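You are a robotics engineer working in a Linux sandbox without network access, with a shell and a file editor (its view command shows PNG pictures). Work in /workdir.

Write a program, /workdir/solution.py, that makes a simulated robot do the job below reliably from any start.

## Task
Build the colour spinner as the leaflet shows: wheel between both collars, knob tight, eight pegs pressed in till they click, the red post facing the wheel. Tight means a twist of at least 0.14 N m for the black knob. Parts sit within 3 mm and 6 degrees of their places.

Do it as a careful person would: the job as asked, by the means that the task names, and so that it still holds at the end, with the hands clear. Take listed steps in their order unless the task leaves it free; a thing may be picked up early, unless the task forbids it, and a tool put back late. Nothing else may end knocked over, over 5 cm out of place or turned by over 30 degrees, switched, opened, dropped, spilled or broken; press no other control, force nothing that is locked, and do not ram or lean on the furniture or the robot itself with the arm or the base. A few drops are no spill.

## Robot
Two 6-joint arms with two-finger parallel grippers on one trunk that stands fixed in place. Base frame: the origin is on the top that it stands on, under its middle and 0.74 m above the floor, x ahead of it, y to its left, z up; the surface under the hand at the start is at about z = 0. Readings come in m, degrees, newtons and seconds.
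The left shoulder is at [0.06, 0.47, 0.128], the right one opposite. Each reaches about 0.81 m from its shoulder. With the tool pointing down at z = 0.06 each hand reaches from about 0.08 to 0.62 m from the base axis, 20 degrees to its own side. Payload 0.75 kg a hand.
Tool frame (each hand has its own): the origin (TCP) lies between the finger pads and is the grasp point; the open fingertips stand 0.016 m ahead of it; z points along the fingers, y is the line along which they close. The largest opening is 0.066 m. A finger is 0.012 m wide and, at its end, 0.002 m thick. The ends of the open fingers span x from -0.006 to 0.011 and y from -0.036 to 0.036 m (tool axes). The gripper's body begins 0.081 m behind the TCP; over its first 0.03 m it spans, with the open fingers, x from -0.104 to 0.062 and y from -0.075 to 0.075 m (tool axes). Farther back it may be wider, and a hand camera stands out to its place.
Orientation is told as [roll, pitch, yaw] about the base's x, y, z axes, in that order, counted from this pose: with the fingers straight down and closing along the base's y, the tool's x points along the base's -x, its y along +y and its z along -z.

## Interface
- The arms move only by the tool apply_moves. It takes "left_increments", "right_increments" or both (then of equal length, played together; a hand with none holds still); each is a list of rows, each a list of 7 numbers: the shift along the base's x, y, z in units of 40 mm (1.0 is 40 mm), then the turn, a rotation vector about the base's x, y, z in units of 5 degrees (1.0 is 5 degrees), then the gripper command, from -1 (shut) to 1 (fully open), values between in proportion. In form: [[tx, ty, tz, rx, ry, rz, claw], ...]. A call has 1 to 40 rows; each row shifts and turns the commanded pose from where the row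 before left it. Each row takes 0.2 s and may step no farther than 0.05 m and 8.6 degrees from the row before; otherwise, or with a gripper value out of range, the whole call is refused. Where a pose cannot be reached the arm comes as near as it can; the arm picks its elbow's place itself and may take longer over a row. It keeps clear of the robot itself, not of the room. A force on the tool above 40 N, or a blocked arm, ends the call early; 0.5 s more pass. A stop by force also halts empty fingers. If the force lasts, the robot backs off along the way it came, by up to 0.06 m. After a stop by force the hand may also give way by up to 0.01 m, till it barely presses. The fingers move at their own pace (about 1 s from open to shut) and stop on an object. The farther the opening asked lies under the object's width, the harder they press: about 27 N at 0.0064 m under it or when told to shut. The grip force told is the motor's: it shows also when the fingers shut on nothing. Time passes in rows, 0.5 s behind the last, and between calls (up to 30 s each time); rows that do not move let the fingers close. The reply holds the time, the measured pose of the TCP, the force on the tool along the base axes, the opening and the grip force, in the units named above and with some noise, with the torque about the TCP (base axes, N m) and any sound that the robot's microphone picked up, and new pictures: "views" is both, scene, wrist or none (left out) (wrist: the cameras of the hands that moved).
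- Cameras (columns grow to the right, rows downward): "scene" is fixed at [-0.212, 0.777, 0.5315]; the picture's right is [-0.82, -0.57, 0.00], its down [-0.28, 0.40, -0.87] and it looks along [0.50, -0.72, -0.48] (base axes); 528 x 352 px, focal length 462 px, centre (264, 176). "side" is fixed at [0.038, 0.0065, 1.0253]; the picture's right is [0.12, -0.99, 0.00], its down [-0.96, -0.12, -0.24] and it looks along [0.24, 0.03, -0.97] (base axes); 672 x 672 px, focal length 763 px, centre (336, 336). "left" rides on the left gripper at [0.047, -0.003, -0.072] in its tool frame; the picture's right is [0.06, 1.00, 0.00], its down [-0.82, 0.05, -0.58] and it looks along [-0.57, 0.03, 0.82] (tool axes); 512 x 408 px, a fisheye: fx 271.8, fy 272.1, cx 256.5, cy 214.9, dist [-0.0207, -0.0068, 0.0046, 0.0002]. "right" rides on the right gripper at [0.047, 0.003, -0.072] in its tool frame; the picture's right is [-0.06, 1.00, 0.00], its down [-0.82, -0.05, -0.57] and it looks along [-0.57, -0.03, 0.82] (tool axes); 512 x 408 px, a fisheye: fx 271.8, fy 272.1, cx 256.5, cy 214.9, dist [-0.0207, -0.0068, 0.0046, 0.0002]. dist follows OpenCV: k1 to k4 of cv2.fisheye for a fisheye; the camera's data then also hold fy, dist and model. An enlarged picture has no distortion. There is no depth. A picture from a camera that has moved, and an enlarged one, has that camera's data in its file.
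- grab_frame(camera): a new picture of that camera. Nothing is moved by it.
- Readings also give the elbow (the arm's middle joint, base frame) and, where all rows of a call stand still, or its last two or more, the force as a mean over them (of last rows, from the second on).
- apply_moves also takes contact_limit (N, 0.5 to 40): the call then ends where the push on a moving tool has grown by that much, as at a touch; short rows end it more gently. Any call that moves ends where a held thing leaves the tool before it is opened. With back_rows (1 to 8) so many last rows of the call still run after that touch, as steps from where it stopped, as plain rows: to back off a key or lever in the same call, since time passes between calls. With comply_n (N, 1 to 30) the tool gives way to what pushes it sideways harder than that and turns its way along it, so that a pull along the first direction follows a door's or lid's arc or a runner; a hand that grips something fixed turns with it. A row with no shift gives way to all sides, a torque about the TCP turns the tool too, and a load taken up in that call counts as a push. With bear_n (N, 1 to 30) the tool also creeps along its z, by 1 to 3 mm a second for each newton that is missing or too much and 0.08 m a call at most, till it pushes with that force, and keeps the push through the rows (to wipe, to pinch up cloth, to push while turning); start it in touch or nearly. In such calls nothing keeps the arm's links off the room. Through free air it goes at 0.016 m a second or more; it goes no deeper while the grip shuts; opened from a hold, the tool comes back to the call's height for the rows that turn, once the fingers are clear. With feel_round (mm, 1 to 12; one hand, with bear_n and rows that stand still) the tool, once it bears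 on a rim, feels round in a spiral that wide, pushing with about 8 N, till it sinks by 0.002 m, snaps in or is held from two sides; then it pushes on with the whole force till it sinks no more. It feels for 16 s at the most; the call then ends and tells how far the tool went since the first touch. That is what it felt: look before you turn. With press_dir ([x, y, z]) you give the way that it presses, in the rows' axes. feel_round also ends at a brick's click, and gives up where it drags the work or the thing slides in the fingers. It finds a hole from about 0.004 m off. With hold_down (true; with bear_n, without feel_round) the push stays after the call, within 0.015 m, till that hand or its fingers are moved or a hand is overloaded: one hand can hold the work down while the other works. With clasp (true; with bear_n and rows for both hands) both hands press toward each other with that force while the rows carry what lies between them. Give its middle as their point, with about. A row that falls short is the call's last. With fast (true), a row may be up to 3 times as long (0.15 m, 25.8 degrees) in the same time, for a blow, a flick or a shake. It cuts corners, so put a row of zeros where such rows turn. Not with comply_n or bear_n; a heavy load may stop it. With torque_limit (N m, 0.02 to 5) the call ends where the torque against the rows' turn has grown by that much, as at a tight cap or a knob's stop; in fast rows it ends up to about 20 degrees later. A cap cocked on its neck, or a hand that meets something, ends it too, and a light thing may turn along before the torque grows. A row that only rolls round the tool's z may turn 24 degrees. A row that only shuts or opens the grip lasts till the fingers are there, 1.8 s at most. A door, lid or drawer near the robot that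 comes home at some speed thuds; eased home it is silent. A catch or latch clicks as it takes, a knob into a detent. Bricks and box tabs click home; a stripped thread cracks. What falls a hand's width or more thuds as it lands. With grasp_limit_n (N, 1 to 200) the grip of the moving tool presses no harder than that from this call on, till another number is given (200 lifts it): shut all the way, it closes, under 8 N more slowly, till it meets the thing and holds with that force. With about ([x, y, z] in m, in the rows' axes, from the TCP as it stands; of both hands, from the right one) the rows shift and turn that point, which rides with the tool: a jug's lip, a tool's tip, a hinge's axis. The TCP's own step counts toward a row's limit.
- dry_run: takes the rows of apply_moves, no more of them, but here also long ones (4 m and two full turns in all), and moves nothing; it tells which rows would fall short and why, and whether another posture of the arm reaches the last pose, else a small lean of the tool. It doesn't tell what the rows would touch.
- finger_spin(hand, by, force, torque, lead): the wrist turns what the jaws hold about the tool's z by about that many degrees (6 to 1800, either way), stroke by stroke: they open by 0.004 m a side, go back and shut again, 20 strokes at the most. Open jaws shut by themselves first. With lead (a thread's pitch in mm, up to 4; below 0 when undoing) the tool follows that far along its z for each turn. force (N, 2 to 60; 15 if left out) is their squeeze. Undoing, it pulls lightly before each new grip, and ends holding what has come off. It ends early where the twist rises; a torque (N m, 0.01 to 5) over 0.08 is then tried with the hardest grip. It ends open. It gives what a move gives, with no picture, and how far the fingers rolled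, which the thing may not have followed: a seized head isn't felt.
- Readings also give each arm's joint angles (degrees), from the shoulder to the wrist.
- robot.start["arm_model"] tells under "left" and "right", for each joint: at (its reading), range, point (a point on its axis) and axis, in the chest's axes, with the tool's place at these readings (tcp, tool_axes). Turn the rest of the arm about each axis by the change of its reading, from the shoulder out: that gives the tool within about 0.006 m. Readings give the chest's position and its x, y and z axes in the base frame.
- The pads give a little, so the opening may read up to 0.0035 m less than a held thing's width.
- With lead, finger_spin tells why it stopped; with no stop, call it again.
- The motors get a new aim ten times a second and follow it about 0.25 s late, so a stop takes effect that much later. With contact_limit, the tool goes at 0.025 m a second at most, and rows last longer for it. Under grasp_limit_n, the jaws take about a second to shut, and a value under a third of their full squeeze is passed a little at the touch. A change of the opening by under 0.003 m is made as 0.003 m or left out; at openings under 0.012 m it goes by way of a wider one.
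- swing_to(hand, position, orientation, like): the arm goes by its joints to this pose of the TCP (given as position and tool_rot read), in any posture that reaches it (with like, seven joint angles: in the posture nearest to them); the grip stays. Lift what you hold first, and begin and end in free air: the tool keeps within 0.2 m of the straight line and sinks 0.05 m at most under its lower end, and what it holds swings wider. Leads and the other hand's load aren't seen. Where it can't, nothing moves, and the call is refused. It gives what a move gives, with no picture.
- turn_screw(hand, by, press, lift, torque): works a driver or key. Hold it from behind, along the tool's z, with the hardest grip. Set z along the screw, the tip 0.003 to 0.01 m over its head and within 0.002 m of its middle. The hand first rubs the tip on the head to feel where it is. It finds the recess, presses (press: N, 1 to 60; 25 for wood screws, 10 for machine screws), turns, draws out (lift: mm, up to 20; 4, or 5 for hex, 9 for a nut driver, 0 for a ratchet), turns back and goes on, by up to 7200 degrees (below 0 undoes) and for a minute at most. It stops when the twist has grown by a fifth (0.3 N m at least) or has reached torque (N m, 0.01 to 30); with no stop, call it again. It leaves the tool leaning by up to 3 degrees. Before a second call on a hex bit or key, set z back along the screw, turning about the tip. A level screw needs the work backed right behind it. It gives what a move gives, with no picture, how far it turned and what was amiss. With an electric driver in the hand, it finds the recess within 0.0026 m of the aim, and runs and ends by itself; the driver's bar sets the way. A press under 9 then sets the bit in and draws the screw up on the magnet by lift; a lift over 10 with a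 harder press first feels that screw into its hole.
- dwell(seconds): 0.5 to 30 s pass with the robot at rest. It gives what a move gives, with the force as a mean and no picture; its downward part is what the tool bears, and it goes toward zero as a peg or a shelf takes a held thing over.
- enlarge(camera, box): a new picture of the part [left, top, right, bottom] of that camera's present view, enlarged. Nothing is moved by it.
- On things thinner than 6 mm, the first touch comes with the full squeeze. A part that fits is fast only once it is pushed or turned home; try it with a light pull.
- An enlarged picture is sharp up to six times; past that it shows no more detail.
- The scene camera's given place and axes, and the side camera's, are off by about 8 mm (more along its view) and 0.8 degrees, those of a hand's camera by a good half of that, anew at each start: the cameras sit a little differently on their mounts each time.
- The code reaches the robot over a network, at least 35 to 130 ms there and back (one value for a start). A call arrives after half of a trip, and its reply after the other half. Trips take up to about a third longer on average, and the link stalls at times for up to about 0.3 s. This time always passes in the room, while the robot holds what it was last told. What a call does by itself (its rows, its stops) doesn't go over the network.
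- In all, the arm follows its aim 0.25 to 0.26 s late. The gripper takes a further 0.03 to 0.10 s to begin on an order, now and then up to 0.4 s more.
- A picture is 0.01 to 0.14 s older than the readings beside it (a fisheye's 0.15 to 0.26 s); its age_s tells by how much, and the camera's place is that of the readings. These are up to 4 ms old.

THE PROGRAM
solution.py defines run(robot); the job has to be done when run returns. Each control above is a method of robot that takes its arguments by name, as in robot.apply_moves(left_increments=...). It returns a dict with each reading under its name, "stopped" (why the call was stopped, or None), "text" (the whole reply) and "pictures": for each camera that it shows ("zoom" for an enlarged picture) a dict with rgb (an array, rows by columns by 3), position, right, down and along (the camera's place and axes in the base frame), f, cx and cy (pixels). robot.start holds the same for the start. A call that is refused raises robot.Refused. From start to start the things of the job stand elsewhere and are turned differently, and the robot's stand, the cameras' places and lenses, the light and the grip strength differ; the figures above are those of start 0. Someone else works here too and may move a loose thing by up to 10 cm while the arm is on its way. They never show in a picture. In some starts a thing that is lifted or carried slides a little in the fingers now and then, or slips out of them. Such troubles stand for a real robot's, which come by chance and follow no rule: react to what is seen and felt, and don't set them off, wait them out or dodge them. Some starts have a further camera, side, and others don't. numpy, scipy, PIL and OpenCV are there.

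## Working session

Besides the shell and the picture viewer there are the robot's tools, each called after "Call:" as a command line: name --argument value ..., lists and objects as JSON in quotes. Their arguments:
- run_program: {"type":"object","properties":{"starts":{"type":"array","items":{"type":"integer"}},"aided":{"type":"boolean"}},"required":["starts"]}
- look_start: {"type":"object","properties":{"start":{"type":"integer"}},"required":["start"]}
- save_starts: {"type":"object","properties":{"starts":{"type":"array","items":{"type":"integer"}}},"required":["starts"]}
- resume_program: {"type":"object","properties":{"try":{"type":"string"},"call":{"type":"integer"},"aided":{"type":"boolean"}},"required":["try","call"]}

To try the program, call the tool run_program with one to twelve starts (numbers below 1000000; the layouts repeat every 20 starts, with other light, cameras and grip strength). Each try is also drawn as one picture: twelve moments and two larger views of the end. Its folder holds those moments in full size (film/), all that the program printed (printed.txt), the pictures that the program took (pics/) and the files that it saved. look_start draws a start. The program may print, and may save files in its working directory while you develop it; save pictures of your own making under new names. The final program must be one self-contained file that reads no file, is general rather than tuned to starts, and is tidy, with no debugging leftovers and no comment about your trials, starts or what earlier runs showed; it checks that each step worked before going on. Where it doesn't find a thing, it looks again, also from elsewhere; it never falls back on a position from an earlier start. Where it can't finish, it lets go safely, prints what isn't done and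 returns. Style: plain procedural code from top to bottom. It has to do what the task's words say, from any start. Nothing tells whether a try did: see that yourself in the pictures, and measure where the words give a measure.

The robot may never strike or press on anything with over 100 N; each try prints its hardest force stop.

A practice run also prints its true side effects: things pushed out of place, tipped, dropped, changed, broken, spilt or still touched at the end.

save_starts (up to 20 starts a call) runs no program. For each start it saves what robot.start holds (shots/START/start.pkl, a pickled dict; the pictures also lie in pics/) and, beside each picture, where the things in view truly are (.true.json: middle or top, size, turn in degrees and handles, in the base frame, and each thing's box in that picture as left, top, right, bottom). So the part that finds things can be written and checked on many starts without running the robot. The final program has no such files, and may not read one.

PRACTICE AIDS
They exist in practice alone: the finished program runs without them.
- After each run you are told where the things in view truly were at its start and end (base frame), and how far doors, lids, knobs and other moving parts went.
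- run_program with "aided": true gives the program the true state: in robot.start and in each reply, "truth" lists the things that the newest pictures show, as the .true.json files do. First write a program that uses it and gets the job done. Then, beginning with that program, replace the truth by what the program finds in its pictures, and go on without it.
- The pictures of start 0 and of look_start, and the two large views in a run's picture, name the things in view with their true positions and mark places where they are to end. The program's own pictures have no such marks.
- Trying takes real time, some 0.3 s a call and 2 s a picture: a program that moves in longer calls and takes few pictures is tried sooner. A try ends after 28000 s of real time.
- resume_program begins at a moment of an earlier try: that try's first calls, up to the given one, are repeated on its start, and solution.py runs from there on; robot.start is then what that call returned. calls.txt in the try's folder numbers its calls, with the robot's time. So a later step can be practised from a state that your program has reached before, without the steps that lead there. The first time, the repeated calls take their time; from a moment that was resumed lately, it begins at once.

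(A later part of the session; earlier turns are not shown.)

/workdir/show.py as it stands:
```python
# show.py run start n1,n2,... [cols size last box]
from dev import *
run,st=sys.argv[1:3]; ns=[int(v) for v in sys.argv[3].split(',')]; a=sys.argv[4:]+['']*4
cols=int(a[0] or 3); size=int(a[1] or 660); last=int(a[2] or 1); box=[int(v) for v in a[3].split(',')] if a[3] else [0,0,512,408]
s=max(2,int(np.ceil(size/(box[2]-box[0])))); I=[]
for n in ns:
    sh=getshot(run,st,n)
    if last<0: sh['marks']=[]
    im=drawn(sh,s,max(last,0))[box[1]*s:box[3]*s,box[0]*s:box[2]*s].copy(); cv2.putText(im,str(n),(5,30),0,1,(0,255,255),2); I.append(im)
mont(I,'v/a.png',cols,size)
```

```bash
cd /workdir; awk '/CHECK 5/,/CHECK 6/' runs/020_start0/log.txt | grep -v -E "^SHOT|spot" | cut -c1-270 | sed -n 14,95p
```

```text
   refit peg [ 237.6 -202.3   13.7] 0.94
   pick miss [-0.2  0.9  0.9]
  move r 483.6 [ 235.  -203.    33.2] miss [ 0.1 -1.1 -0.9] [-0.1  0.1  0.2 -0.2 -0.1 -0. ] dq [0. 0. 0. 0. 0. 0.] F [-0.7 -1.   2.3] M [-5.  5. -1.] lead [-0.4  0.7 -0.1 -0.6 -0.3  0.1] w 0.0115 27.1 
  move r 486.4 [ 234.9 -200.9   65.7] miss [-0.2  2.1  2.4] [ 0.3  0.1 -0.7  0.   0.8  0.1] dq [ 0.  -4.5 -2.3  4.5  5.7 -5.9] F [-0.4  0.5 -2.1] M [ 2.  0. -4.] lead [-0.9 -0.1 -0.4 -0.2 -0.8 -0.6] w 0.0115 27.1 
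   held peg 0.97 [ 0.7  0.  -1.1] [ 0.2 -0.8 -0. ] in tool [ 5.5  0.  20.2] world [ 238.4 -200.3   45.1] [-0.9 -0.1]
  move r 492.0 [297.7  81.9 144.8] miss [ 2.1 -1.6  8.7] [-0.1 -1.4  0.9 -0.6 -0.7 -0.1] dq [  -8.8   47.6  -87.7   49.9   33.7 -133.1] F [0.7 1.6 1.2] M [0. 2. 0.] lead [-0.6  1.  -0.6  0.4  0.  -0.5] w 0.0115 27.2 
   held peg 0.94 [-0.2 -0.1  0.3] [0.2 1.1 0. ] in tool [ 5.6 -0.1 19.8] world [297.2  85.  124.4] [-1.3  0.3]
see wheel 0.99 173 [-0.2  0.1  0.5] [ 0.   0.1 -0.1] at [298.5 155.9  36. ] -48.4 err [ 2.   0.1  0.3 -4.5 -3.1  2.7]
  move r 495.2 [297.6  83.   79.3] miss [ 2.3 -0.5 -2.4] [-0.1 -0.1  0.6 -0.4 -0.9  0. ] dq [ -0.2   1.5   9.6   2.6 -10.   -4.2] F [-2.5 -2.5 -0.4] M [-7.  5.  2.] lead [-0.6  1.8 -1.8  0.5  0.6 -0.5] w 0.0115 26.9 
   held peg 0.94 [-0.3  0.1  0.1] [-0.1  0.9  0. ] in tool [ 5.8  0.  19.6] world [296.8  85.9  59.1] [-1.   0.7]
see wheel 0.89 76 [-0.4  0.7  0.1] [-0.1  0.2  0.1] at [298.7 156.7  36.1] -48.4 err [ 2.   0.1  0.3 -4.5 -3.1  2.7]
   hover miss [ 2.1 -1.5 -2.1]
  move r 497.6 [296.5  84.2  78.6] miss [ 0.7 -0.1 -2.8] [ 0.   0.3 -0.  -0.2 -0.1  0. ] dq [-0.2  0.  -0.2  1.5  0.3 -0.8] F [-2.6 -4.5  0.4] M [-5.  4. -2.] lead [-0.6  1.4 -1.4  0.5  0.2 -0.5] w 0.0115 27.3 
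   held peg 0.90 [ 0.2 -0.  -0.1] [-0.1  0.1 -0. ] in tool [ 5.6  0.  19.8] world [295.4  87.5  58.3] [-0.2  0.3]
see wheel 0.92 80 [-0.2  0.   0. ] [-0.1  0.2  0. ] at [298.6 156.9  36.1] -48.4 err [ 2.   0.1  0.3 -4.5 -3.1  2.7]
   hover miss [ 0.7 -0.1 -2.8]
  move r 499.2 [299.7  82.3  72.6] miss [ 3.6 -2.1  2. ] [-0.1 -0.2 -0.2 -1.1  0.2 -0.3] dq [-0.1  0.2  1.3  0.7 -1.4 -0.8] F [-0.4 -1.3 13.1] M [-6.  2.  1.] lead [-0.5  2.5  0.  -0.2  0.1 -0.3] w 0.0115 26.7 
  PRESS 5 [-3.2 -2.8  6.3] [-0.4 -1.3 13.1] False
  move r 500.6 [300.7  82.6  72.5] miss [ 4.6 -1.9  1.6] [ 0.1 -0.5  0.1 -1.9 -0.4  0.1] dq [ 0.1  0.2  0.2  1.1 -0.2  0.3] F [-0.8 -2.5 15.9] M [ 5. -2.  1.] lead [-0.1  3.2 -0.1 -0.7  0.9 -0. ] w 0.0115 27.0 
  PRESS 9 [-3.3 -3.8  6.2] [-0.8 -2.5 15.9] False
  move r 501.6 [300.7  82.8  72.9] miss [ 0.   0.2 -0.5] [-0.1  0.4 -0.7  0.1  0.7  0.2] dq [ 0.  -0.1 -0.1 -0.   0.1  0.1] F [-2.2 -4.1  0.5] M [ 1. -3.  1.] lead [-0.   1.2 -0.8  0.3 -0.1 -0.1] w 0.0115 26.9 
  move r 502.9 [301.1  82.2  83.8] miss [ 0.3 -0.6 -4.1] [-0.   0.4  0.  -0.2  0.   0.2] dq [ 0.  -0.6 -1.8 -0.4  2.2  0.9] F [ 0.   0.9 -1.7] M [ 8. -1.  1.] lead [-0.1 -0.3 -1.5  0.2  0.5 -0.1] w 0.0115 26.9 
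  move r 505.3 [296.3  84.5  80. ] miss [ 0.4  0.3 -1.3] [-0.   0.2 -0.1  0.1 -0.1 -0.2] dq [-0.  -0.2  1.2  2.  -1.  -0.7] F [-2.8 -3.3 -0.3] M [-6. -2.  3.] lead [-0.6  1.4 -1.4  0.3  0.2 -0.3] w 0.0115 26.9 
   held peg 0.94 [ 0.2 -0.  -0.1] [-0.1 -0.2 -0. ] in tool [ 5.5 -0.  20. ] world [295.   88.1  59.7] [-0.1 -0.2]
see wheel 0.92 84 [-0.3  0.3  0. ] [-0.   0.1  2.7] at [298.7 157.3  36.1] -45.7 err [ 2.   0.1  0.3 -4.5 -3.1  2.7]
   hover miss [-2.9  0.2 -1.4]
  move r 507.7 [300.8  84.9  82.9] miss [1.5 0.5 1.4] [-0.1 -0.  -0.2  0.  -0.1 -0.1] dq [-0.2  0.5 -1.2 -0.2  0.9  0.3] F [-1.6 -1.7  0.3] M [-3.  3.  2.] lead [-0.5  1.5 -1.2  0.3  0.3 -0.4] w 0.0115 26.8 
   held peg 0.97 [-0.1 -0.1  0.1] [ 0.1 -0.1 -0. ] in tool [ 5.5 -0.1 19.9] world [299.6  88.5  62.6] [-0.1 -0.4]
see wheel 0.93 90 [ 0.1 -0.   0.1] [-0.   0.  -0.1] at [298.7 157.2  36.1] -45.7 err [ 2.   0.1  0.3 -4.5 -3.1  2.7]
   hover miss [1.7 0.7 1.5]
  move r 510.1 [299.8  85.1  80.1] miss [ 0.7  0.6 -1.2] [-0.   0.5 -0.7 -0.1  0.4  0.3] dq [ 0.2  0.   0.1 -0.2  0.1  0.2] F [-1.9 -3.1  0. ] M [-8.  3.  1.] lead [-0.5  1.  -0.6  0.4 -0.2 -0.7] w 0.0115 27.2 
   held peg 0.90 [ 0.   0.1 -0. ] [-0.  -0.1 -0. ] in tool [ 5.5 -0.  19.9] world [298.5  88.4  59.8] [0.2 0.1]
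see wheel 0.90 80 [ 0.  -0.2 -0.1] [-0. -0. -0.] at [298.6 157.1  36.1] -45.7 err [ 2.   0.1  0.3 -4.5 -3.1  2.7]
   hover miss [ 0.7  0.7 -1.3]
  move r 511.8 [303.1  82.4  72.7] miss [ 3.9 -2.   2. ] [-0.1 -0.3 -0.1 -1.1  0.1 -0. ] dq [ 0.1  0.   1.9  0.2 -1.9 -0.8] F [ 1.4 -1.2 14. ] M [-10.   2.  -4.] lead [ 0.1  2.2  0.4 -0.2  0.1 -0.5] w 0.0115 26.7 
  PRESS 5 [-3.3 -3.   6.3] [ 1.4 -1.2 14. ] False
  move r 513.1 [303.7  82.3  72.5] miss [ 4.5 -2.1  1.6] [ 0.  -0.6  0.4 -1.7 -0.7 -0.5] dq [ 0.1  0.3  0.1  1.1 -0.1  0. ] F [ 1.3  1.5 16.4] M [ 6. -4. -1.] lead [-0.   3.   0.1 -0.8  0.9 -0. ] w 0.0115 26.6 
  PRESS 9 [-3.5 -3.6  6.1] [ 1.3  1.5 16.4] False
  move r 514.1 [303.6  82.2  72.8] miss [-0.1 -0.1 -0.7] [-0.  -0.   0.2  0.2 -0.1 -0.1] dq [ 0.  -0.  -0.1 -0.   0.1  0.1] F [ 0.1 -1.3  3. ] M [ 8. -3.  1.] lead [ 0.   1.2 -1.1  0.2  0.5  0.1] w 0.0115 27.3 
  move r 515.4 [302.9  79.7  84.5] miss [-0.8 -2.5 -3.3] [ 0.  -0.3  1.1 -0.2 -0.4  0.1] dq [-0.  -0.6 -1.8 -0.4  2.3  0.9] F [ 1.2 -0.1 -1.8] M [ 5. -3.  4.] lead [-0.  -0.  -2.   0.2  0.8 -0. ] w 0.0115 26.8 
  move r 517.8 [299.3  83.9  80.6] miss [ 0.3 -0.4 -0.8] [-0.  -0.1  0.4  0.  -0.4 -0.3] dq [-0.   1.1 -1.   1.8  0.4  0.2] F [-2.  -3.8  0.9] M [-11.  -1.  -1.] lead [-0.5  1.4 -1.4  0.3  0.4 -0.2] w 0.0115 26.7 
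   held peg 0.93 [ 0. -0. -0.] [-0.1  0.2  0. ] in tool [ 5.5 -0.  19.9] world [298.1  87.4  60.2] [-0.2  0. ]
see wheel 0.90 79 [ 0.   0.2 -0.1] [-0. -0.  2.] at [298.8 157.2  36. ] -43.8 err [ 2.   0.1  0.3 -4.5 -3.1  2.7]
   hover miss [-2.3 -0.5 -0.8]
  move r 520.2 [300.5  84.1  81. ] miss [-1.1 -0.2 -0.4] [ 0.1 -0.4  0.9  0.1 -0.7 -0.3] dq [-0.2  0.5 -1.   0.2  0.7  0.1] F [-3.3 -3.1  0.1] M [-9.  3.  1.] lead [-0.6  1.7 -2.1  0.2  0.9 -0.1] w 0.0115 26.9 
   held peg 0.97 [-0.  0.  0.] [-0.  -0.1  0. ] in tool [ 5.5 -0.  19.9] world [299.2  87.6  60.7] [-0.1 -0.3]
see wheel 0.85 76 [ 0.1 -0.1 -0.1] [-0. -0. -0.] at [298.8 157.1  36. ] -43.8 err [ 2.   0.1  0.3 -4.5 -3.1  2.7]
   hover miss [-1.1 -0.1 -0.3]
  move r 522.6 [300.6  83.1  81.2] miss [-1.1 -1.2 -0.1] [ 0.  -0.2  0.4  0.   0.1 -0. ] dq [-0.1  0.5 -1.  -0.2  0.8  0.4] F [-2.1 -4.7 -0.2] M [-7.  2.  1.] lead [-0.6  1.7 -2.   0.2  0.5 -0.2] w 0.0115 27.1 
   held peg 0.87 [ 0. -0. -0.] [-0.  -0.1  0. ] in tool [ 5.5 -0.1 19.9] world [299.2  86.5  60.8] [0.2 0.1]
see wheel 0.92 77 [-0.2 -0.   0.1] [-0.  0.  0.] at [298.6 157.2  36. ] -43.8 err [ 2.   0.1  0.3 -4.5 -3.1  2.7]
   hover miss [-0.9 -1.4 -0.2]
  move r 525.0 [301.4  83.6  81. ] miss [-0.1 -0.9 -0.3] [-0.1  0.1 -0.1  0.1  0.3 -0. ] dq [ 0.   0.3 -0.6 -0.1  0.1  0.1] F [-2.8 -4.  -0.5] M [-5. -3.  1.] lead [-0.5  1.6 -1.7  0.2  0.2 -0.2] w 0.0115 27.1 
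   held peg 0.87 [-0.1 -0.1  0.1] [-0.1  0.2 -0. ] in tool [ 5.6 -0.1 19.8] world [300.1  86.7  60.8] [0.  0.4]
see wheel 0.90 75 [-0.1 -0.   0.1] [-0.   0.1  0.1] at [298.5 157.2  36.1] -43.7 err [ 2.   0.1  0.3 -4.5 -3.1  2.7]
   hover miss [-0.1 -1.1 -0.3]
  move r 526.6 [305.8  81.9  72.5] miss [ 4.1 -2.8  1.9] [-0.2 -0.4  0.1 -0.9  0.1 -0.2] dq [-0.   0.4  1.5  0.5 -2.1 -0.9] F [ 0.6 -0.9 13.1] M [-11.  -2.  -3.] lead [-0.3  2.6 -0.6 -0.5  0.5 -0. ] w 0.0115 27.0 
  PRESS 5 [-4.1 -3.   6.2] [ 0.6 -0.9 13.1] False
  move r 528.0 [306.9  82.5  72.9] miss [ 5.1 -2.4  1.8] [ 0.2 -0.3 -0.4 -2.5  0.1  0.6] dq [ 0.2  0.4 -0.1  0.9 -0.1  0.2] F [-1.7 -5.5 13. ] M [-6.  2.  5.] lead [-0.2  3.1 -0.9 -0.2  0.6 -0.2] w 0.0115 27.0 
  PRESS 9 [-3.9 -4.2  6.5] [-1.7 -5.5 13. ] False
  move r 529.0 [306.4  82.4  73.2] miss [-0.5 -0.1 -0.6] [ 0.   0.   0.1  0.1 -0.   0.1] dq [ 0.  -0.  -0.1 -0.   0.1  0.1] F [-1.5 -1.6  0. ] M [ 3. -8. -1.] lead [-0.   1.6 -1.9  0.2  0.7  0.2] w 0.0115 27.3 
  move r 530.3 [306.6  81.5  84.6] miss [ 0.2 -0.9 -3.7] [ 0.   0.3 -0.  -0.3  0.1  0.3] dq [-0.  -0.6 -1.9 -0.3  2.3  0.9] F [ 1.   1.2 -1.9] M [ 6. -2.  3.] lead [-0.  -0.3 -1.8  0.2  0.6  0.1] w 0.0115 27.3 
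  move r 532.7 [301.6  84.5  81. ] miss [ 0.1 -0.1 -0.3] [ 0.   0.  -0.  -0.1  0.   0. ] dq [-0.2  0.1  1.   2.8 -1.  -1.2] F [-3.4 -5.4 -1. ] M [-2.  1. -1.] lead [-0.5  1.6 -1.7  0.3  0.3 -0.2] w 0.0115 26.9 
   held peg 1.00 [-0.   0.   0.1] [ 0.1 -0.   0. ] in tool [ 5.6 -0.1 19.7] world [300.4  87.7  60.9] [0.1 0.1]
see wheel 0.91 82 [ 0.1 -0.2 -0.1] [ 0.  -0.   2.7] at [298.5 157.   36. ] -41.0 err [ 2.   0.1  0.3 -4.5 -3.1  2.7]
   hover miss [-3.1 -0.1 -0.1]
  move r 535.1 [305.2  84.8  82.6] miss [0.6 0.3 1.4] [ 0.  -0.2  0.1 -0.1 -0.2  0.1] dq [-0.2  0.3 -0.6 -0.   0.2 -0.2] F [-1.4 -3.2 -0.4] M [-5.  3. -1.] lead [-0.6  1.7 -1.8  0.4  0.6 -0.3] w 0.0115 26.8 
   held peg 1.00 [ 0. -0. -0.] [ 0.  -0.1 -0. ] in tool [ 5.6 -0.1 19.7] world [304.2  88.2  62.5] [-0.2 -0.3]
see wheel 0.94 88 [ 0.1  0.2 -0. ] [ 0.  -0.1  0. ] at [298.6 157.1  36. ] -41.0 err [ 2.   0.1  0.3 -4.5 -3.1  2.7]
   hover miss [0.5 0.3 1.5]
  move r 536.9 [309.2  81.7  72.6] miss [ 4.2 -3.1  2.1] [-0.2 -0.6  0.4 -1.2 -0.2  0.2] dq [ 0.   0.7  1.1  0.3 -1.3 -0.7] F [ 0.  -1.9 11.7] M [-13.   4.   1.] lead [-0.4  2.9 -0.9 -0.1  0.8 -0.5] w 0.0115 27.5 
  PRESS 5 [-4.4 -2.9  6.4] [ 0.  -1.9 11.7] False
  move r 538.3 [309.6  82.1  72.5] miss [ 4.6 -2.8  1.7] [ 0.1 -0.3 -0.4 -2.2  0.3  0.1] dq [ 0.2  0.6 -0.4  1.2  0.2 -0.2] F [-1.8 -6.3 13.4] M [-2. -2. -5.] lead [-0.1  3.1 -0.9 -0.4  0.8 -0.4] w 0.0115 26.9 
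  PRESS 9 [-4.1 -3.5  6.3] [-1.8 -6.3 13.4] False
  move r 539.2 [309.4  82.7  72.9] miss [-0.2  0.6 -0.5] [-0.   0.2 -0.3  0.2  0.1  0.2] dq [ 0.  -0.  -0.1 -0.   0.1  0.1] F [-0.1 -0.8  1.2] M [-5.  0.  2.] lead [ 0.   1.4 -1.5  0.2  0.7  0.1] w 0.0115 27.3 
  move r 540.6 [309.2  81.4  85.2] miss [-0.3 -1.3 -2.7] [ 0.  -0.1  0.6 -0.1 -0.3  0.2] dq [-0.  -0.5 -1.9 -0.3  2.3  0.9] F [ 0.5  1.  -1.1] M [ 5. -3.  2.] lead [-0.   0.2 -2.4  0.2  1.1  0.1] w 0.0115 26.6 
  move r 543.0 [304.1  85.4  82. ] miss [-0.6  0.8  0.7] [ 0.1 -0.2  0.2 -0.1 -0.4  0.2] dq [-0.1  0.3  0.7  2.2 -0.9 -0.8] F [-1.  -2.5  0.9] M [-6.  1. -1.] lead [-0.7  1.9 -2.   0.4  0.8 -0.4] w 0.0115 26.9 
   held peg 1.00 [ 0.1  0.  -0.1] [0.  0.1 0. ] in tool [ 5.5 -0.1 19.8] world [303.   88.9  61.7] [-0.2 -0.1]
see wheel 0.91 86 [-0.  -0.1  0. ] [0.  0.  2.6] at [298.6 157.   36. ] -38.3 err [ 2.   0.1  0.3 -4.5 -3.1  2.7]
   hover miss [-3.8  0.8  0.8]
  move r 545.4 [306.9  84.5  81.5] miss [-1.1 -0.1  0.2] [ 0.1 -0.4  0.8 -0.  -0.6 -0.1] dq [-0.4  0.6 -1.   0.2  0.8 -0.4] F [-1.6 -1.6  0.3] M [-3.  0.  1.] lead [-0.7  2.2 -2.6  0.4  1.2 -0.3] w 0.0115 27.2 
   held peg 1.00 [-0.2 -0.1  0.1] [-0.   0.4 -0. ] in tool [ 5.6 -0.1 19.7] world [305.8  87.9  61.3] [-0.4  0.2]
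```

```bash
cd /workdir; grep -B8 -A2 "lost wheel" runs/020_start0/log.txt | cut -c1-200 | sed -n 1,45p
```

```text
  PRESS 13 [-0.5 -2.   3. ] [0.3 0.8 4.8] False
  move r 866.1 [270.9  92.7  69. ] miss [ 1.6 -1.3 -2.1] [ 0.   0.2 -0.  -0.7  0.2  0.1] dq [-0.  -0.3  0.4  0.7 -0.5 -0.2] F [-0.1  1.7 11.8] M [-5.  0. -5.] lead [-0.9  2.8 -1.  -0.2  1.  -0.9] w 0.
  PRESS 17 [-0.6 -2.   2. ] [-0.1  1.7 11.8] False
  move r 867.1 [271.7  92.1  72.5] miss [ 0.7 -0.6  2.5] [-0.1 -0.1 -0.4  0.   0.6 -0.2] dq [ 0.  -0.  -0.1  0.   0.2 -0. ] F [ 0.1 -0.1 -3.4] M [8. 3. 5.] lead [-0.8  0.8 -2.7 -0.   0.4 -0.7] w 0.011
  move r 868.5 [272.1  91.8  86.2] miss [ 0.4 -0.2 -1.2] [-0.1  0.1 -0.   0.2  0.  -0.1] dq [ 0.  -0.4 -2.1  0.   2.5 -0.1] F [-0.2  0.6 -1.7] M [ 2. -4. -6.] lead [-0.7  0.6 -3.  -0.2  0.9 -0.8] w 0.
  move r 870.8 [268.3  93.9  79.6] miss [-0.9  0.1 -2.3] [ 0.   0.1  0.2  0.2 -0.1 -0.1] dq [ 0.2 -0.2  1.2  0.5 -1.6  0.2] F [-0.4  0.8  0.7] M [-3. -1. -7.] lead [-0.9  2.2 -2.2 -0.2  0.8 -0.7] w 0.
SHOT 132 right
   held peg 0.85 [ 0.4  0.  -0.1] [ 0.1 -0.9 -0. ] in tool [ 5.4  0.1 20.3] world [268.3  93.9  58.6] [-0.  -0.8]
lost wheel 0.5 24
TROUBLE the wheel is not where it was
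  move l 872.2 [360.4 383.6 196.6] miss [ 0.  -0.3  0. ] [ 0.   0.  -0.  -0.1 -0.   0. ] dq [0. 0. 0. 0. 0. 0.] F [-0.8 -0.2 -1.3] M [ 4. -2.  2.] lead [-0.2  0.6 -0.6 -0.1  0.7 -0.2] w 0.0559 0.1 
--
sectors [2.2 5.  5.  4.9 4.1 5.  5.  5. ]
  move r 878.5 [273.   91.3 149.1] miss [ 0.6 -1.3 12.8] [-0.1 -1.8  1.   0.  -0.6  0. ] dq [ -2.7  14.1 -16.2   4.1   7.3 -13. ] F [0.6 2.7 0.4] M [-5. -4. -6.] lead [-0.8  2.2 -2.6  0.1  0.9 -1.1] w
SHOT 134 right
   held peg 1.00 [ 0.  -0.1  0.1] [-0.1 -1.4 -0. ] in tool [ 5.4 -0.  20.2] world [273.3  91.5 128.2] [-1.1 -2.6]
see wheel 0.97 132 [0.1 0.2 0.1] [ 0.1 -0.   0. ] at [298.9 156.4  36.1] 112.3 err [ 2.   0.1  0.2 -4.5 -3.1  2.7]
  move r 881.7 [271.3  93.   80.5] miss [-1.  -0.2 -1.6] [ 0.  -0.1  0.5  0.2 -0.3 -0.2] dq [ 0.1  3.1  6.7  0.1 -6.9  0.1] F [0.7 1.3 1.1] M [-3.  1. -3.] lead [-0.8  2.6 -2.6 -0.1  0.9 -0.8] w 0.011
SHOT 135 right
   held peg 1.00 [-0.2 -0.   0.2] [-0.1 -0.2 -0. ] in tool [ 5.5 -0.1 19.9] world [271.1  92.   59.9] [ 0.  -0.2]
lost wheel 0.6585365853658537 27
TROUBLE the wheel is not where it was
  move l 883.1 [360.2 383.8 196.8] miss [-0.4  0.2 -0. ] [ 0.  -0.   0.  -0.   0.1  0. ] dq [0. 0. 0. 0. 0. 0.] F [-1.2 -0.2 -0.3] M [-2. -6.  1.] lead [-0.3  0.6 -0.5 -0.   0.5 -0.3] w 0.0659 0.1 
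--
sectors [2.3 5.  5.  4.9 4.1 5.  5.  5. ]
  move r 889.7 [272.3  91.2 144.2] miss [-0.2 -1.9  8.4] [-0.  -1.5  1.2 -0.1 -0.5 -0.2] dq [ -2.6  17.1 -22.5   3.9  12.2 -12.8] F [1.1 4.  1.2] M [-7.  0. -1.] lead [-0.8  2.3 -3.5  0.1  1.1 -0.9] w
SHOT 137 right
   held peg 1.00 [-0.2 -0.   0.2] [-0.1 -0.1 -0. ] in tool [ 5.7 -0.1 19.7] world [272.2  90.2 123.7] [-0.5 -0.7]
see wheel 0.96 117 [0.2 0.4 0.2] [0.1 0.  0.1] at [298.6 156.1  36.2] 112.3 err [ 2.   0.1  0.2 -4.5 -3.1  2.7]
  move r 893.2 [271.4  93.3  78.1] miss [-0.8 -0.1 -3.9] [ 0.   0.2  0.3  0.1 -0.2 -0. ] dq [  0.    0.3  11.2   0.2 -10.7   0.3] F [-0.4  1.8  1. ] M [-1.  3. -3.] lead [-0.8  2.7 -3.  -0.   1.1 -0.9
SHOT 138 right
   held peg 0.88 [ 0.  0. -0.] [-0.1  0.  -0. ] in tool [ 5.7 -0.1 19.7] world [271.   91.9  57.6] [0.1 0.3]
lost wheel 0.696969696969697 23
TROUBLE the wheel is not where it was
  move l 894.4 [360.3 383.8 196.8] miss [ 0.  0. -0.] [0. 0. 0. 0. 0. 0.] dq [0. 0. 0. 0. 0. 0.] F [-0.2 -0.2 -0.8] M [-3. -2. -1.] lead [-0.3  0.6 -0.5 -0.   0.5 -0.3] w 0.0659 0.0 
--
sectors [2.2 5.  5.  4.9 4.1 5.  5.  5. ]
  move r 901.5 [272.5  90.8 148. ] miss [ 0.1 -2.3 12.3] [-0.1 -2.4  2.2 -0.1 -1.2 -0. ] dq [ -3.   16.8 -21.7   4.4  11.7 -12.8] F [1.1 1.9 1.4] M [-9. -3. -1.] lead [-0.8  3.2 -4.6  0.2  1.8 -1. ] w
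SHOT 140 right
   held peg 0.96 [-0.1 -0.   0.1] [-0.  -0.2 -0. ] in tool [ 5.7 -0.1 19.6] world [272.4  89.9 127.6] [-0.6 -1.4]
see wheel 0.98 129 [ 0.5 -0.3  0.1] [ 0. -0. -0.] at [298.9 156.4  36.2] 112.2 err [ 2.   0.1  0.2 -4.5 -3.1  2.7]
  move r 904.7 [271.6  93.3  77.4] miss [-0.9 -0.5 -4.6] [-0.  -0.1  1.1  0.3 -0.9 -0.2] dq [ 0.1  1.5  9.6  0.1 -9.6  0. ] F [1.  1.7 1.9] M [-4.  3. -2.] lead [-0.8  3.1 -4.  -0.1  2.  -0.8] w 0.011
SHOT 141 right
   held peg 1.00 [-0.1 -0.   0. ] [-0.1  0.1 -0. ] in tool [ 5.8 -0.1 19.6] world [271.1  91.8  57.1] [0.2 0.1]
lost wheel 0.6551724137931034 19
```

```bash
cd /workdir; grep -E "CHECK|TROUBLE|STOP|STROKE|PRESS|TURN|seated|PICK|TRUTH|lost|BEAR|SHORT" runs/020_start9/log.txt | cut -c1-130 | grep -v "PRESS 9\|PRESS 13"
```

```text
CHECK 0 call 2
CHECK 1 call 11
   seated collar [0.2 0.1 0.7] 0.00 0.00
PICK collar right lean 30 yaw 3 end 66 0.84
  BEAR 71.0 [329.1 123.8  47.3] part [330.9 127.6  26.1] [ 0.4 -0.6  0.8] the right tool went since the first touch: [-0.0001, -0.
   seated collar [-0.1  0.2  0.3] 0.81 0.42
CHECK 2 call 28
PICK wheel left lean 0 yaw -13 end -52 0.99
CHECK 3 call 47
   seated collar [ 0.2 -0.   0.6] 0.00 0.00
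PICK collar right lean 30 yaw 97 end 66 0.85
lost board 0.42 21
lost board 0.42857142857142855 21
  BEAR 168.1 [327.6 119.2  90.4] part [330.3 125.1  69.4] [-0.3 -0.5  4.3] the right tool went since the first touch: [-0.0005, -0
   seated collar [ 0.2 -0.1  0.5] 0.78 0.50
CHECK 4 call 64
PICK knob right lean 15 yaw 13 end 65 0.91
PICK knob left lean 0 yaw -87 end -52 0.98
  STROKE 0 0.07 [330.6 124.8  86. ]
   TRUTH spindle base [0.313, 0.13, 0.046] 173.0 0
   TRUTH black knob [0.328, 0.128, 0.1] -112.0 0
  STROKE 1 0.05 [328.4 125.4  82. ]
  STROKE 2 0.02 [329.3 125.9  82.6]
  STROKE 3 0.06 [327.8 126.7  82.4]
  STROKE 4 0.07 [328.1 127.1  82.9]
  STROKE 5 0.03 [326.9 127.2  82.6]
  STROKE 6 0.06 [327.3 127.1  82.4]
  STROKE 7 0.05 [327.6 127.1  83.4]
STOP stopped in row 18 (left hand): the torque grew by the amount asked; the commanded pose is now the measured one stopped in row
  STROKE 8 0.41 [332.2 125.7  83.8]
   TRUTH spindle base [0.31, 0.133, 0.046] 173.0 0
   TRUTH black knob [0.325, 0.131, 0.095] 28.0 0
   seated knob [-0.2 -0.2  2. ] 0.90 0.90
CHECK 5 call 172
PICK peg right lean 25 yaw 5 end 123 0.41
  PRESS 5 [-3.5 -0.7  6.3] [2.3 1.7 7.1] False
  PRESS 5 [-1.6 -0.3  2.4] [-1.4  1.8  7.2] False
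CHECK 6 call 193
PICK peg right lean 15 yaw 27 end 68 0.94
  PRESS 5 [-0.7 -0.4  4.1] [-1.3 -2.8  7.7] False
  PRESS 17 [-0.5 -0.6  2.7] [-1.4  1.3  9.5] False
  PRESS 5 [-0.9 -1.1  5. ] [-0.2  2.4  3.8] False
CHECK 7 call 218
PICK peg right lean 25 yaw 10 end 60 0.86
  PRESS 5 [ 0.9 -1.4  5.9] [-0.4  1.2  6.4] False
  PRESS 5 [ 1.3 -0.2  4. ] [-1.6 -2.4  4. ] False
  PRESS 17 [-1.9  0.5  2.2] [-2.1 -0.7  7.9] False
  PRESS 5 [ 0.5 -1.3  5.6] [-1.  -1.2  8.6] False
  PRESS 5 [ 1.7 -0.9  5.8] [-2.5 -3.8  5.5] False
  PRESS 5 [ 0.1 -1.1  5.8] [0.8 0.  7.7] False
TROUBLE the peg does not snap in
  PRESS 5 [-0.7 -2.6  6.1] [3.8 5.  4. ] False
  PRESS 5 [ 1.5 -0.4  5.8] [-0.7  0.4  7. ] False
  PRESS 5 [ 0.2 -0.2  6. ] [2.6 5.4 4.6] False
  PRESS 5 [ 1.4 -0.3  5.8] [1.5 1.6 9.8] False
  PRESS 5 [0.5 0.1 5.9] [-3.  -4.   2.9] False
TROUBLE the peg does not snap in
  PRESS 5 [1.8 1.3 5.8] [-1.3  1.2 10.8] False
  PRESS 5 [-0.4  1.6  5.7] [-1.2 -0.8  6.4] False
  PRESS 5 [0.8 0.1 5.7] [-1.5 -0.9  8.1] False
  PRESS 5 [1.6 0.7 5.5] [0.  0.7 7.6] False
  PRESS 5 [ 0.4 -0.3  5.8] [-2.3 -2.3  4.2] False
TROUBLE the peg does not snap in
  PRESS 5 [-0.7 -0.5  5.7] [-2.1 -3.   7.7] False
  PRESS 5 [-0.1 -0.9  6. ] [2.8 4.7 3.7] False
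  PRESS 5 [ 1.5 -0.9  5.7] [0.6 1.  9.2] False
  PRESS 5 [ 0.5 -1.1  5.8] [-3.1 -3.6  7.6] False
  PRESS 5 [ 1.4 -1.5  5.7] [ 1.6  1.5 10.4] False
TROUBLE the peg does not snap in
  PRESS 5 [-0.3 -0.9  3.5] [-0.9  0.5  6.2] False
  PRESS 17 [-2.  -2.1 -3. ] [ 0.1 -1.5 12.4] True
CHECK 8 call 379
TURN left -125.00000000000001 5.876477234614362
PICK peg right lean 15 yaw 58 end 65 0.99
  PRESS 5 [-0.2 -0.3  4.5] [3.  4.4 3.8] False
  PRESS 17 [-0.3 -0.   1.1] [ 3.1  6.9 10. ] False
  PRESS 5 [ 0.4 -1.2  4.7] [-0.5 -1.7 11.1] False
  PRESS 17 [ 0.6 -0.9  4.1] [-2.7 -7.7 18.3] False
  PRESS 5 [-0.8 -1.   3.9] [-0.2 -0.6  4.5] False
  PRESS 17 [-0.5 -0.2  2.6] [0.1 1.3 4.5] False
  PRESS 5 [-0.4 -0.1  4.6] [-3.4 -6.5  4.4] False
  PRESS 17 [-0.4 -0.8  2.2] [1.2 3.7 8.6] False
  PRESS 5 [-1.3 -0.6  4. ] [ 0.3 -1.6  9.2] False
  PRESS 17 [-1.  -0.4 -1.5] [3.3 6.7 5.9] True
CHECK 9 call 439
PICK peg right lean 20 yaw 46 end 61 0.96
  PRESS 5 [-0.  -0.1  3.8] [-0.3 -0.5  6.8] False
  PRESS 17 [-0.8  1.4 -2.3] [-1.7 -2.8 13. ] True
CHECK 10 call 457
lost board 0.5308641975308642 86
PICK peg left lean 20 yaw -72 end -61 0.99
  PRESS 5 [-0.4  0.2  5.9] [-1.2  2.4 10.1] False
  PRESS 5 [ 0.7 -1.5  5.7] [0.5 0.  9. ] False
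  PRESS 5 [0.9 0.1 5.7] [-0.8  1.1  9. ] False
  PRESS 17 [1.2 0.2 5.4] [ 0.4 -0.9 19.3] False
  PRESS 5 [0.9 0.2 5.8] [0.5 0.9 8.4] False
  PRESS 5 [-0.3 -0.3  6.1] [1.  0.8 8.3] False
TROUBLE the peg does not snap in
  PRESS 5 [0.8 0.3 5.7] [0.5 1.3 9.1] False
  PRESS 17 [0.7 0.3 5.2] [ 1.2  1.8 19.4] False
  PRESS 5 [ 0.6 -0.3  5.6] [0.6 0.5 7.4] False
  PRESS 17 [ 0.7 -0.1  5.3] [ 0.9  0.2 18.7] False
  PRESS 5 [0.4 0.  5.6] [-0.9  0.6  7.5] False
  PRESS 17 [0.7 0.2 5.3] [ 0.6  3.  19.7] False
  PRESS 5 [ 0.5 -0.2  4.2] [0.6 2.2 7.2] False
  PRESS 17 [-2.8 -0.6  1.6] [ 1.4 -2.6  9.1] False
  PRESS 5 [ 1.  -0.8  5.8] [-0.4  0.2 10.6] False
TROUBLE the peg does not snap in
SHORT clock: 1227.3
TROUBLE the left arm fell short
SHORT clock: 1238.1
TROUBLE the left arm fell short
TROUBLE it found no way there; nothing moved
```

```bash
cd /workdir; for r in 020_start0 020_start9; do ls -l --time-style=full-iso runs/$r | awk '{print $7, $9}' | sort | sed -n '2,4p;$p'; ls runs/$r/pics | wc -l; done; ls -l --time-style=full-iso solution.py; tail -3 runs/020_start9/calls.txt; grep -B6 -A22 SHORT runs/020_start9/log.txt | cut -c1-250 | head -60
```

```text
00:00:00.000000000 calls.txt
00:00:00.000000000 film.png
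07:09:47.071189527 solution.py
07:32:07.196852022 film
294
00:00:00.000000000 calls.txt
00:00:00.000000000 film.png
07:09:48.118122815 solution.py
07:49:07.656889318 film
418
-rw-r--r-- 1 agent agent 67574 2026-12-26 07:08:45.825917198 +0000 solution.py
557 1238.8 s apply_moves
558 1241.7 s apply_moves
559 1244.9 s apply_moves
  move r 1219.3 [276.5  37.3 196. ] miss [0.1 0.1 0.3] [-0.   0.  -0.1  0.   0.1 -0. ] dq [0. 0. 0. 0. 0. 0.] F [-0.2 -6.3  6. ] M [39. 27. 25.] lead [ 1.4  1.7 -0.9  0.1 -0.5  0.9] w 0.0655 0.1 
  move l 1222.3 [363.2 376.5 195.5] miss [-0.8 -3.4 -0.5] [-0.5 -0.1  0.2 -0.2 -0.3  0. ] dq [ 43.9 -12.6   1.1   0.1  30.3 -16.5] F [-1.7  0.6 -0.2] M [-1. -5. -5.] lead [ 0.7  0.2 -0.2 -0.2  0.2  0.5] w 0.0115 33.1 
  move r 1223.7 [275.9  39.1 190.9] miss [-1.7 -1.3  4.5] [ 0.1 -0.7  0.4  0.  -0.1 -0. ] dq [-0.5  1.3 -0.5 -0.1  0.1 -0.5] F [-1.2 -3.7 -1.4] M [ 4.  1. -3.] lead [ 0.4  1.7 -1.3 -0.1 -0.2  1. ] w 0.0659 0.0 
SHOT 200 right
see wheel 0.96 139 [ 0.7  1.2 -0.4] [ 0.4 -0.1  3.6] at [328.5 127.2  36.4] -139.6 err [ 0.2  0.1 -0.3 -2.2  1.  -1.5]
sectors [3.8 7.  7.  7.  4.8 7.  7.  7. ]
SHORT clock: 1227.3
left_position: [0.3077, 0.116, 0.1377]
left_tool_rot: [2.4, -19.2, -41.5]
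left_contact_force: [6.4, 27.3, 11.1]
left_mean force: [6.02, 27.86, 10.11]
left_moment: [-3.0, 1.11, -1.4]
left_grip_width: 0.0115
left_grip_force: 32.7
left_joint angles: [58.7, 5.2, 0.0, 103.3, -9.7, 54.3, 22.0]
left_elbow: [0.105, 0.3961, 0.4211]
right_position: [0.2845, 0.0275, 0.1797]
right_tool_rot: [0.7, -17.4, 59.0]
right_contact_force: [-5.2, -27.3, -7.7]
right_mean force: [-5.78, -27.78, -6.98]
right_moment: [1.32, -0.67, 1.4]
right_grip_width: 0.0648
right_grip_force: 0.0
right_joint angles: [66.2, 26.3, 0.0, 63.7, -1.5, 72.7, 7.3]
right_elbow: [0.135, -0.299, 0.3711]
left joints allow a turn about the tool's z of: [190.0, -150.0]
chest position: [-0.0, -0.0, 0.1281]
chest axes: [[1.0, 0.0, 0.0], [0.0, 1.0, 0.0], [0.0, 0.0, 1.0]]
TROUBLE the left arm fell short
--
  move r 1230.3 [284.5  32.4 184.4] miss [0.  0.3 0.4] [-0.  -0.  -0.   0.1 -0.1 -0.1] dq [0. 0. 0. 0. 0. 0.] F [-0.9 -8.4 -2.2] M [ 14. -12.  22.] lead [ 1.4  1.3 -1.8  0.2 -0.8  1.8] w 0.0659 0.0 
  move l 1233.0 [362.  378.9 197.2] miss [-2.  -1.1  1.1] [ 0.1 -0.4  0.2 -0.6  0.1  0.9] dq [ 41.7 -12.5   2.3  -8.   27.5   3.1] F [-3.   1.  -0.5] M [ 0. -6.  3.] lead [ 0.3  0.6 -0.4 -0.1  0.1  0.3] w 0.0115 32.9 
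  move r 1234.4 [277.7  40.1 187.7] miss [0.1 1.  1.3] [ 0.  -0.1 -0.   0.1 -0.3  0. ] dq [ 0.4  0.1 -0.1  0.1 -0.1  0.5] F [-0.4 -1.5  0.5] M [-3.  1.  6.] lead [ 1.   1.4 -1.1  0.1 -0.3  1.5] w 0.0659 0.0 
SHOT 201 right
see wheel 0.97 139 [ 0.1 -0.2 -0.1] [ 0.1 -0.   0.1] at [328.3 127.2  36.3] -139.5 err [ 0.2  0.1 -0.3 -2.2  1.  -1.5]
sectors [3.9 7.  7.  7.  4.8 7.  7.  7. ]
SHORT clock: 1238.1
left_position: [0.3061, 0.1176, 0.1366]
left_tool_rot: [2.5, -19.2, -41.7]
left_contact_force: [4.7, 26.6, 11.3]
left_mean force: [5.75, 28.14, 10.97]
left_moment: [-2.98, 1.13, -1.47]
left_grip_width: 0.0115
left_grip_force: 32.8
left_joint angles: [58.7, 4.9, 0.0, 103.9, -9.8, 54.0, 22.0]
left_elbow: [0.1041, 0.3969, 0.4221]
right_position: [0.2831, 0.0284, 0.1751]
right_tool_rot: [0.9, -17.1, 58.7]
right_contact_force: [-5.0, -27.1, -8.9]
right_mean force: [-5.67, -27.78, -8.91]
right_moment: [1.23, -0.73, 1.38]
right_grip_width: 0.0648
right_grip_force: 0.0
right_joint angles: [66.4, 26.6, 0.0, 64.1, -1.4, 72.2, 7.8]
right_elbow: [0.1349, -0.298, 0.3699]
left joints allow a turn about the tool's z of: [190.0, -150.0]
chest position: [-0.0, -0.0, 0.1281]
chest axes: [[1.0, 0.0, 0.0], [0.0, 1.0, 0.0], [0.0, 0.0, 1.0]]
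TROUBLE the left arm fell short
```

```bash
cd /workdir; python3 show.py 20 0 132,135,134,79 2 800 2 >/dev/null
```

```text
(no output)
```

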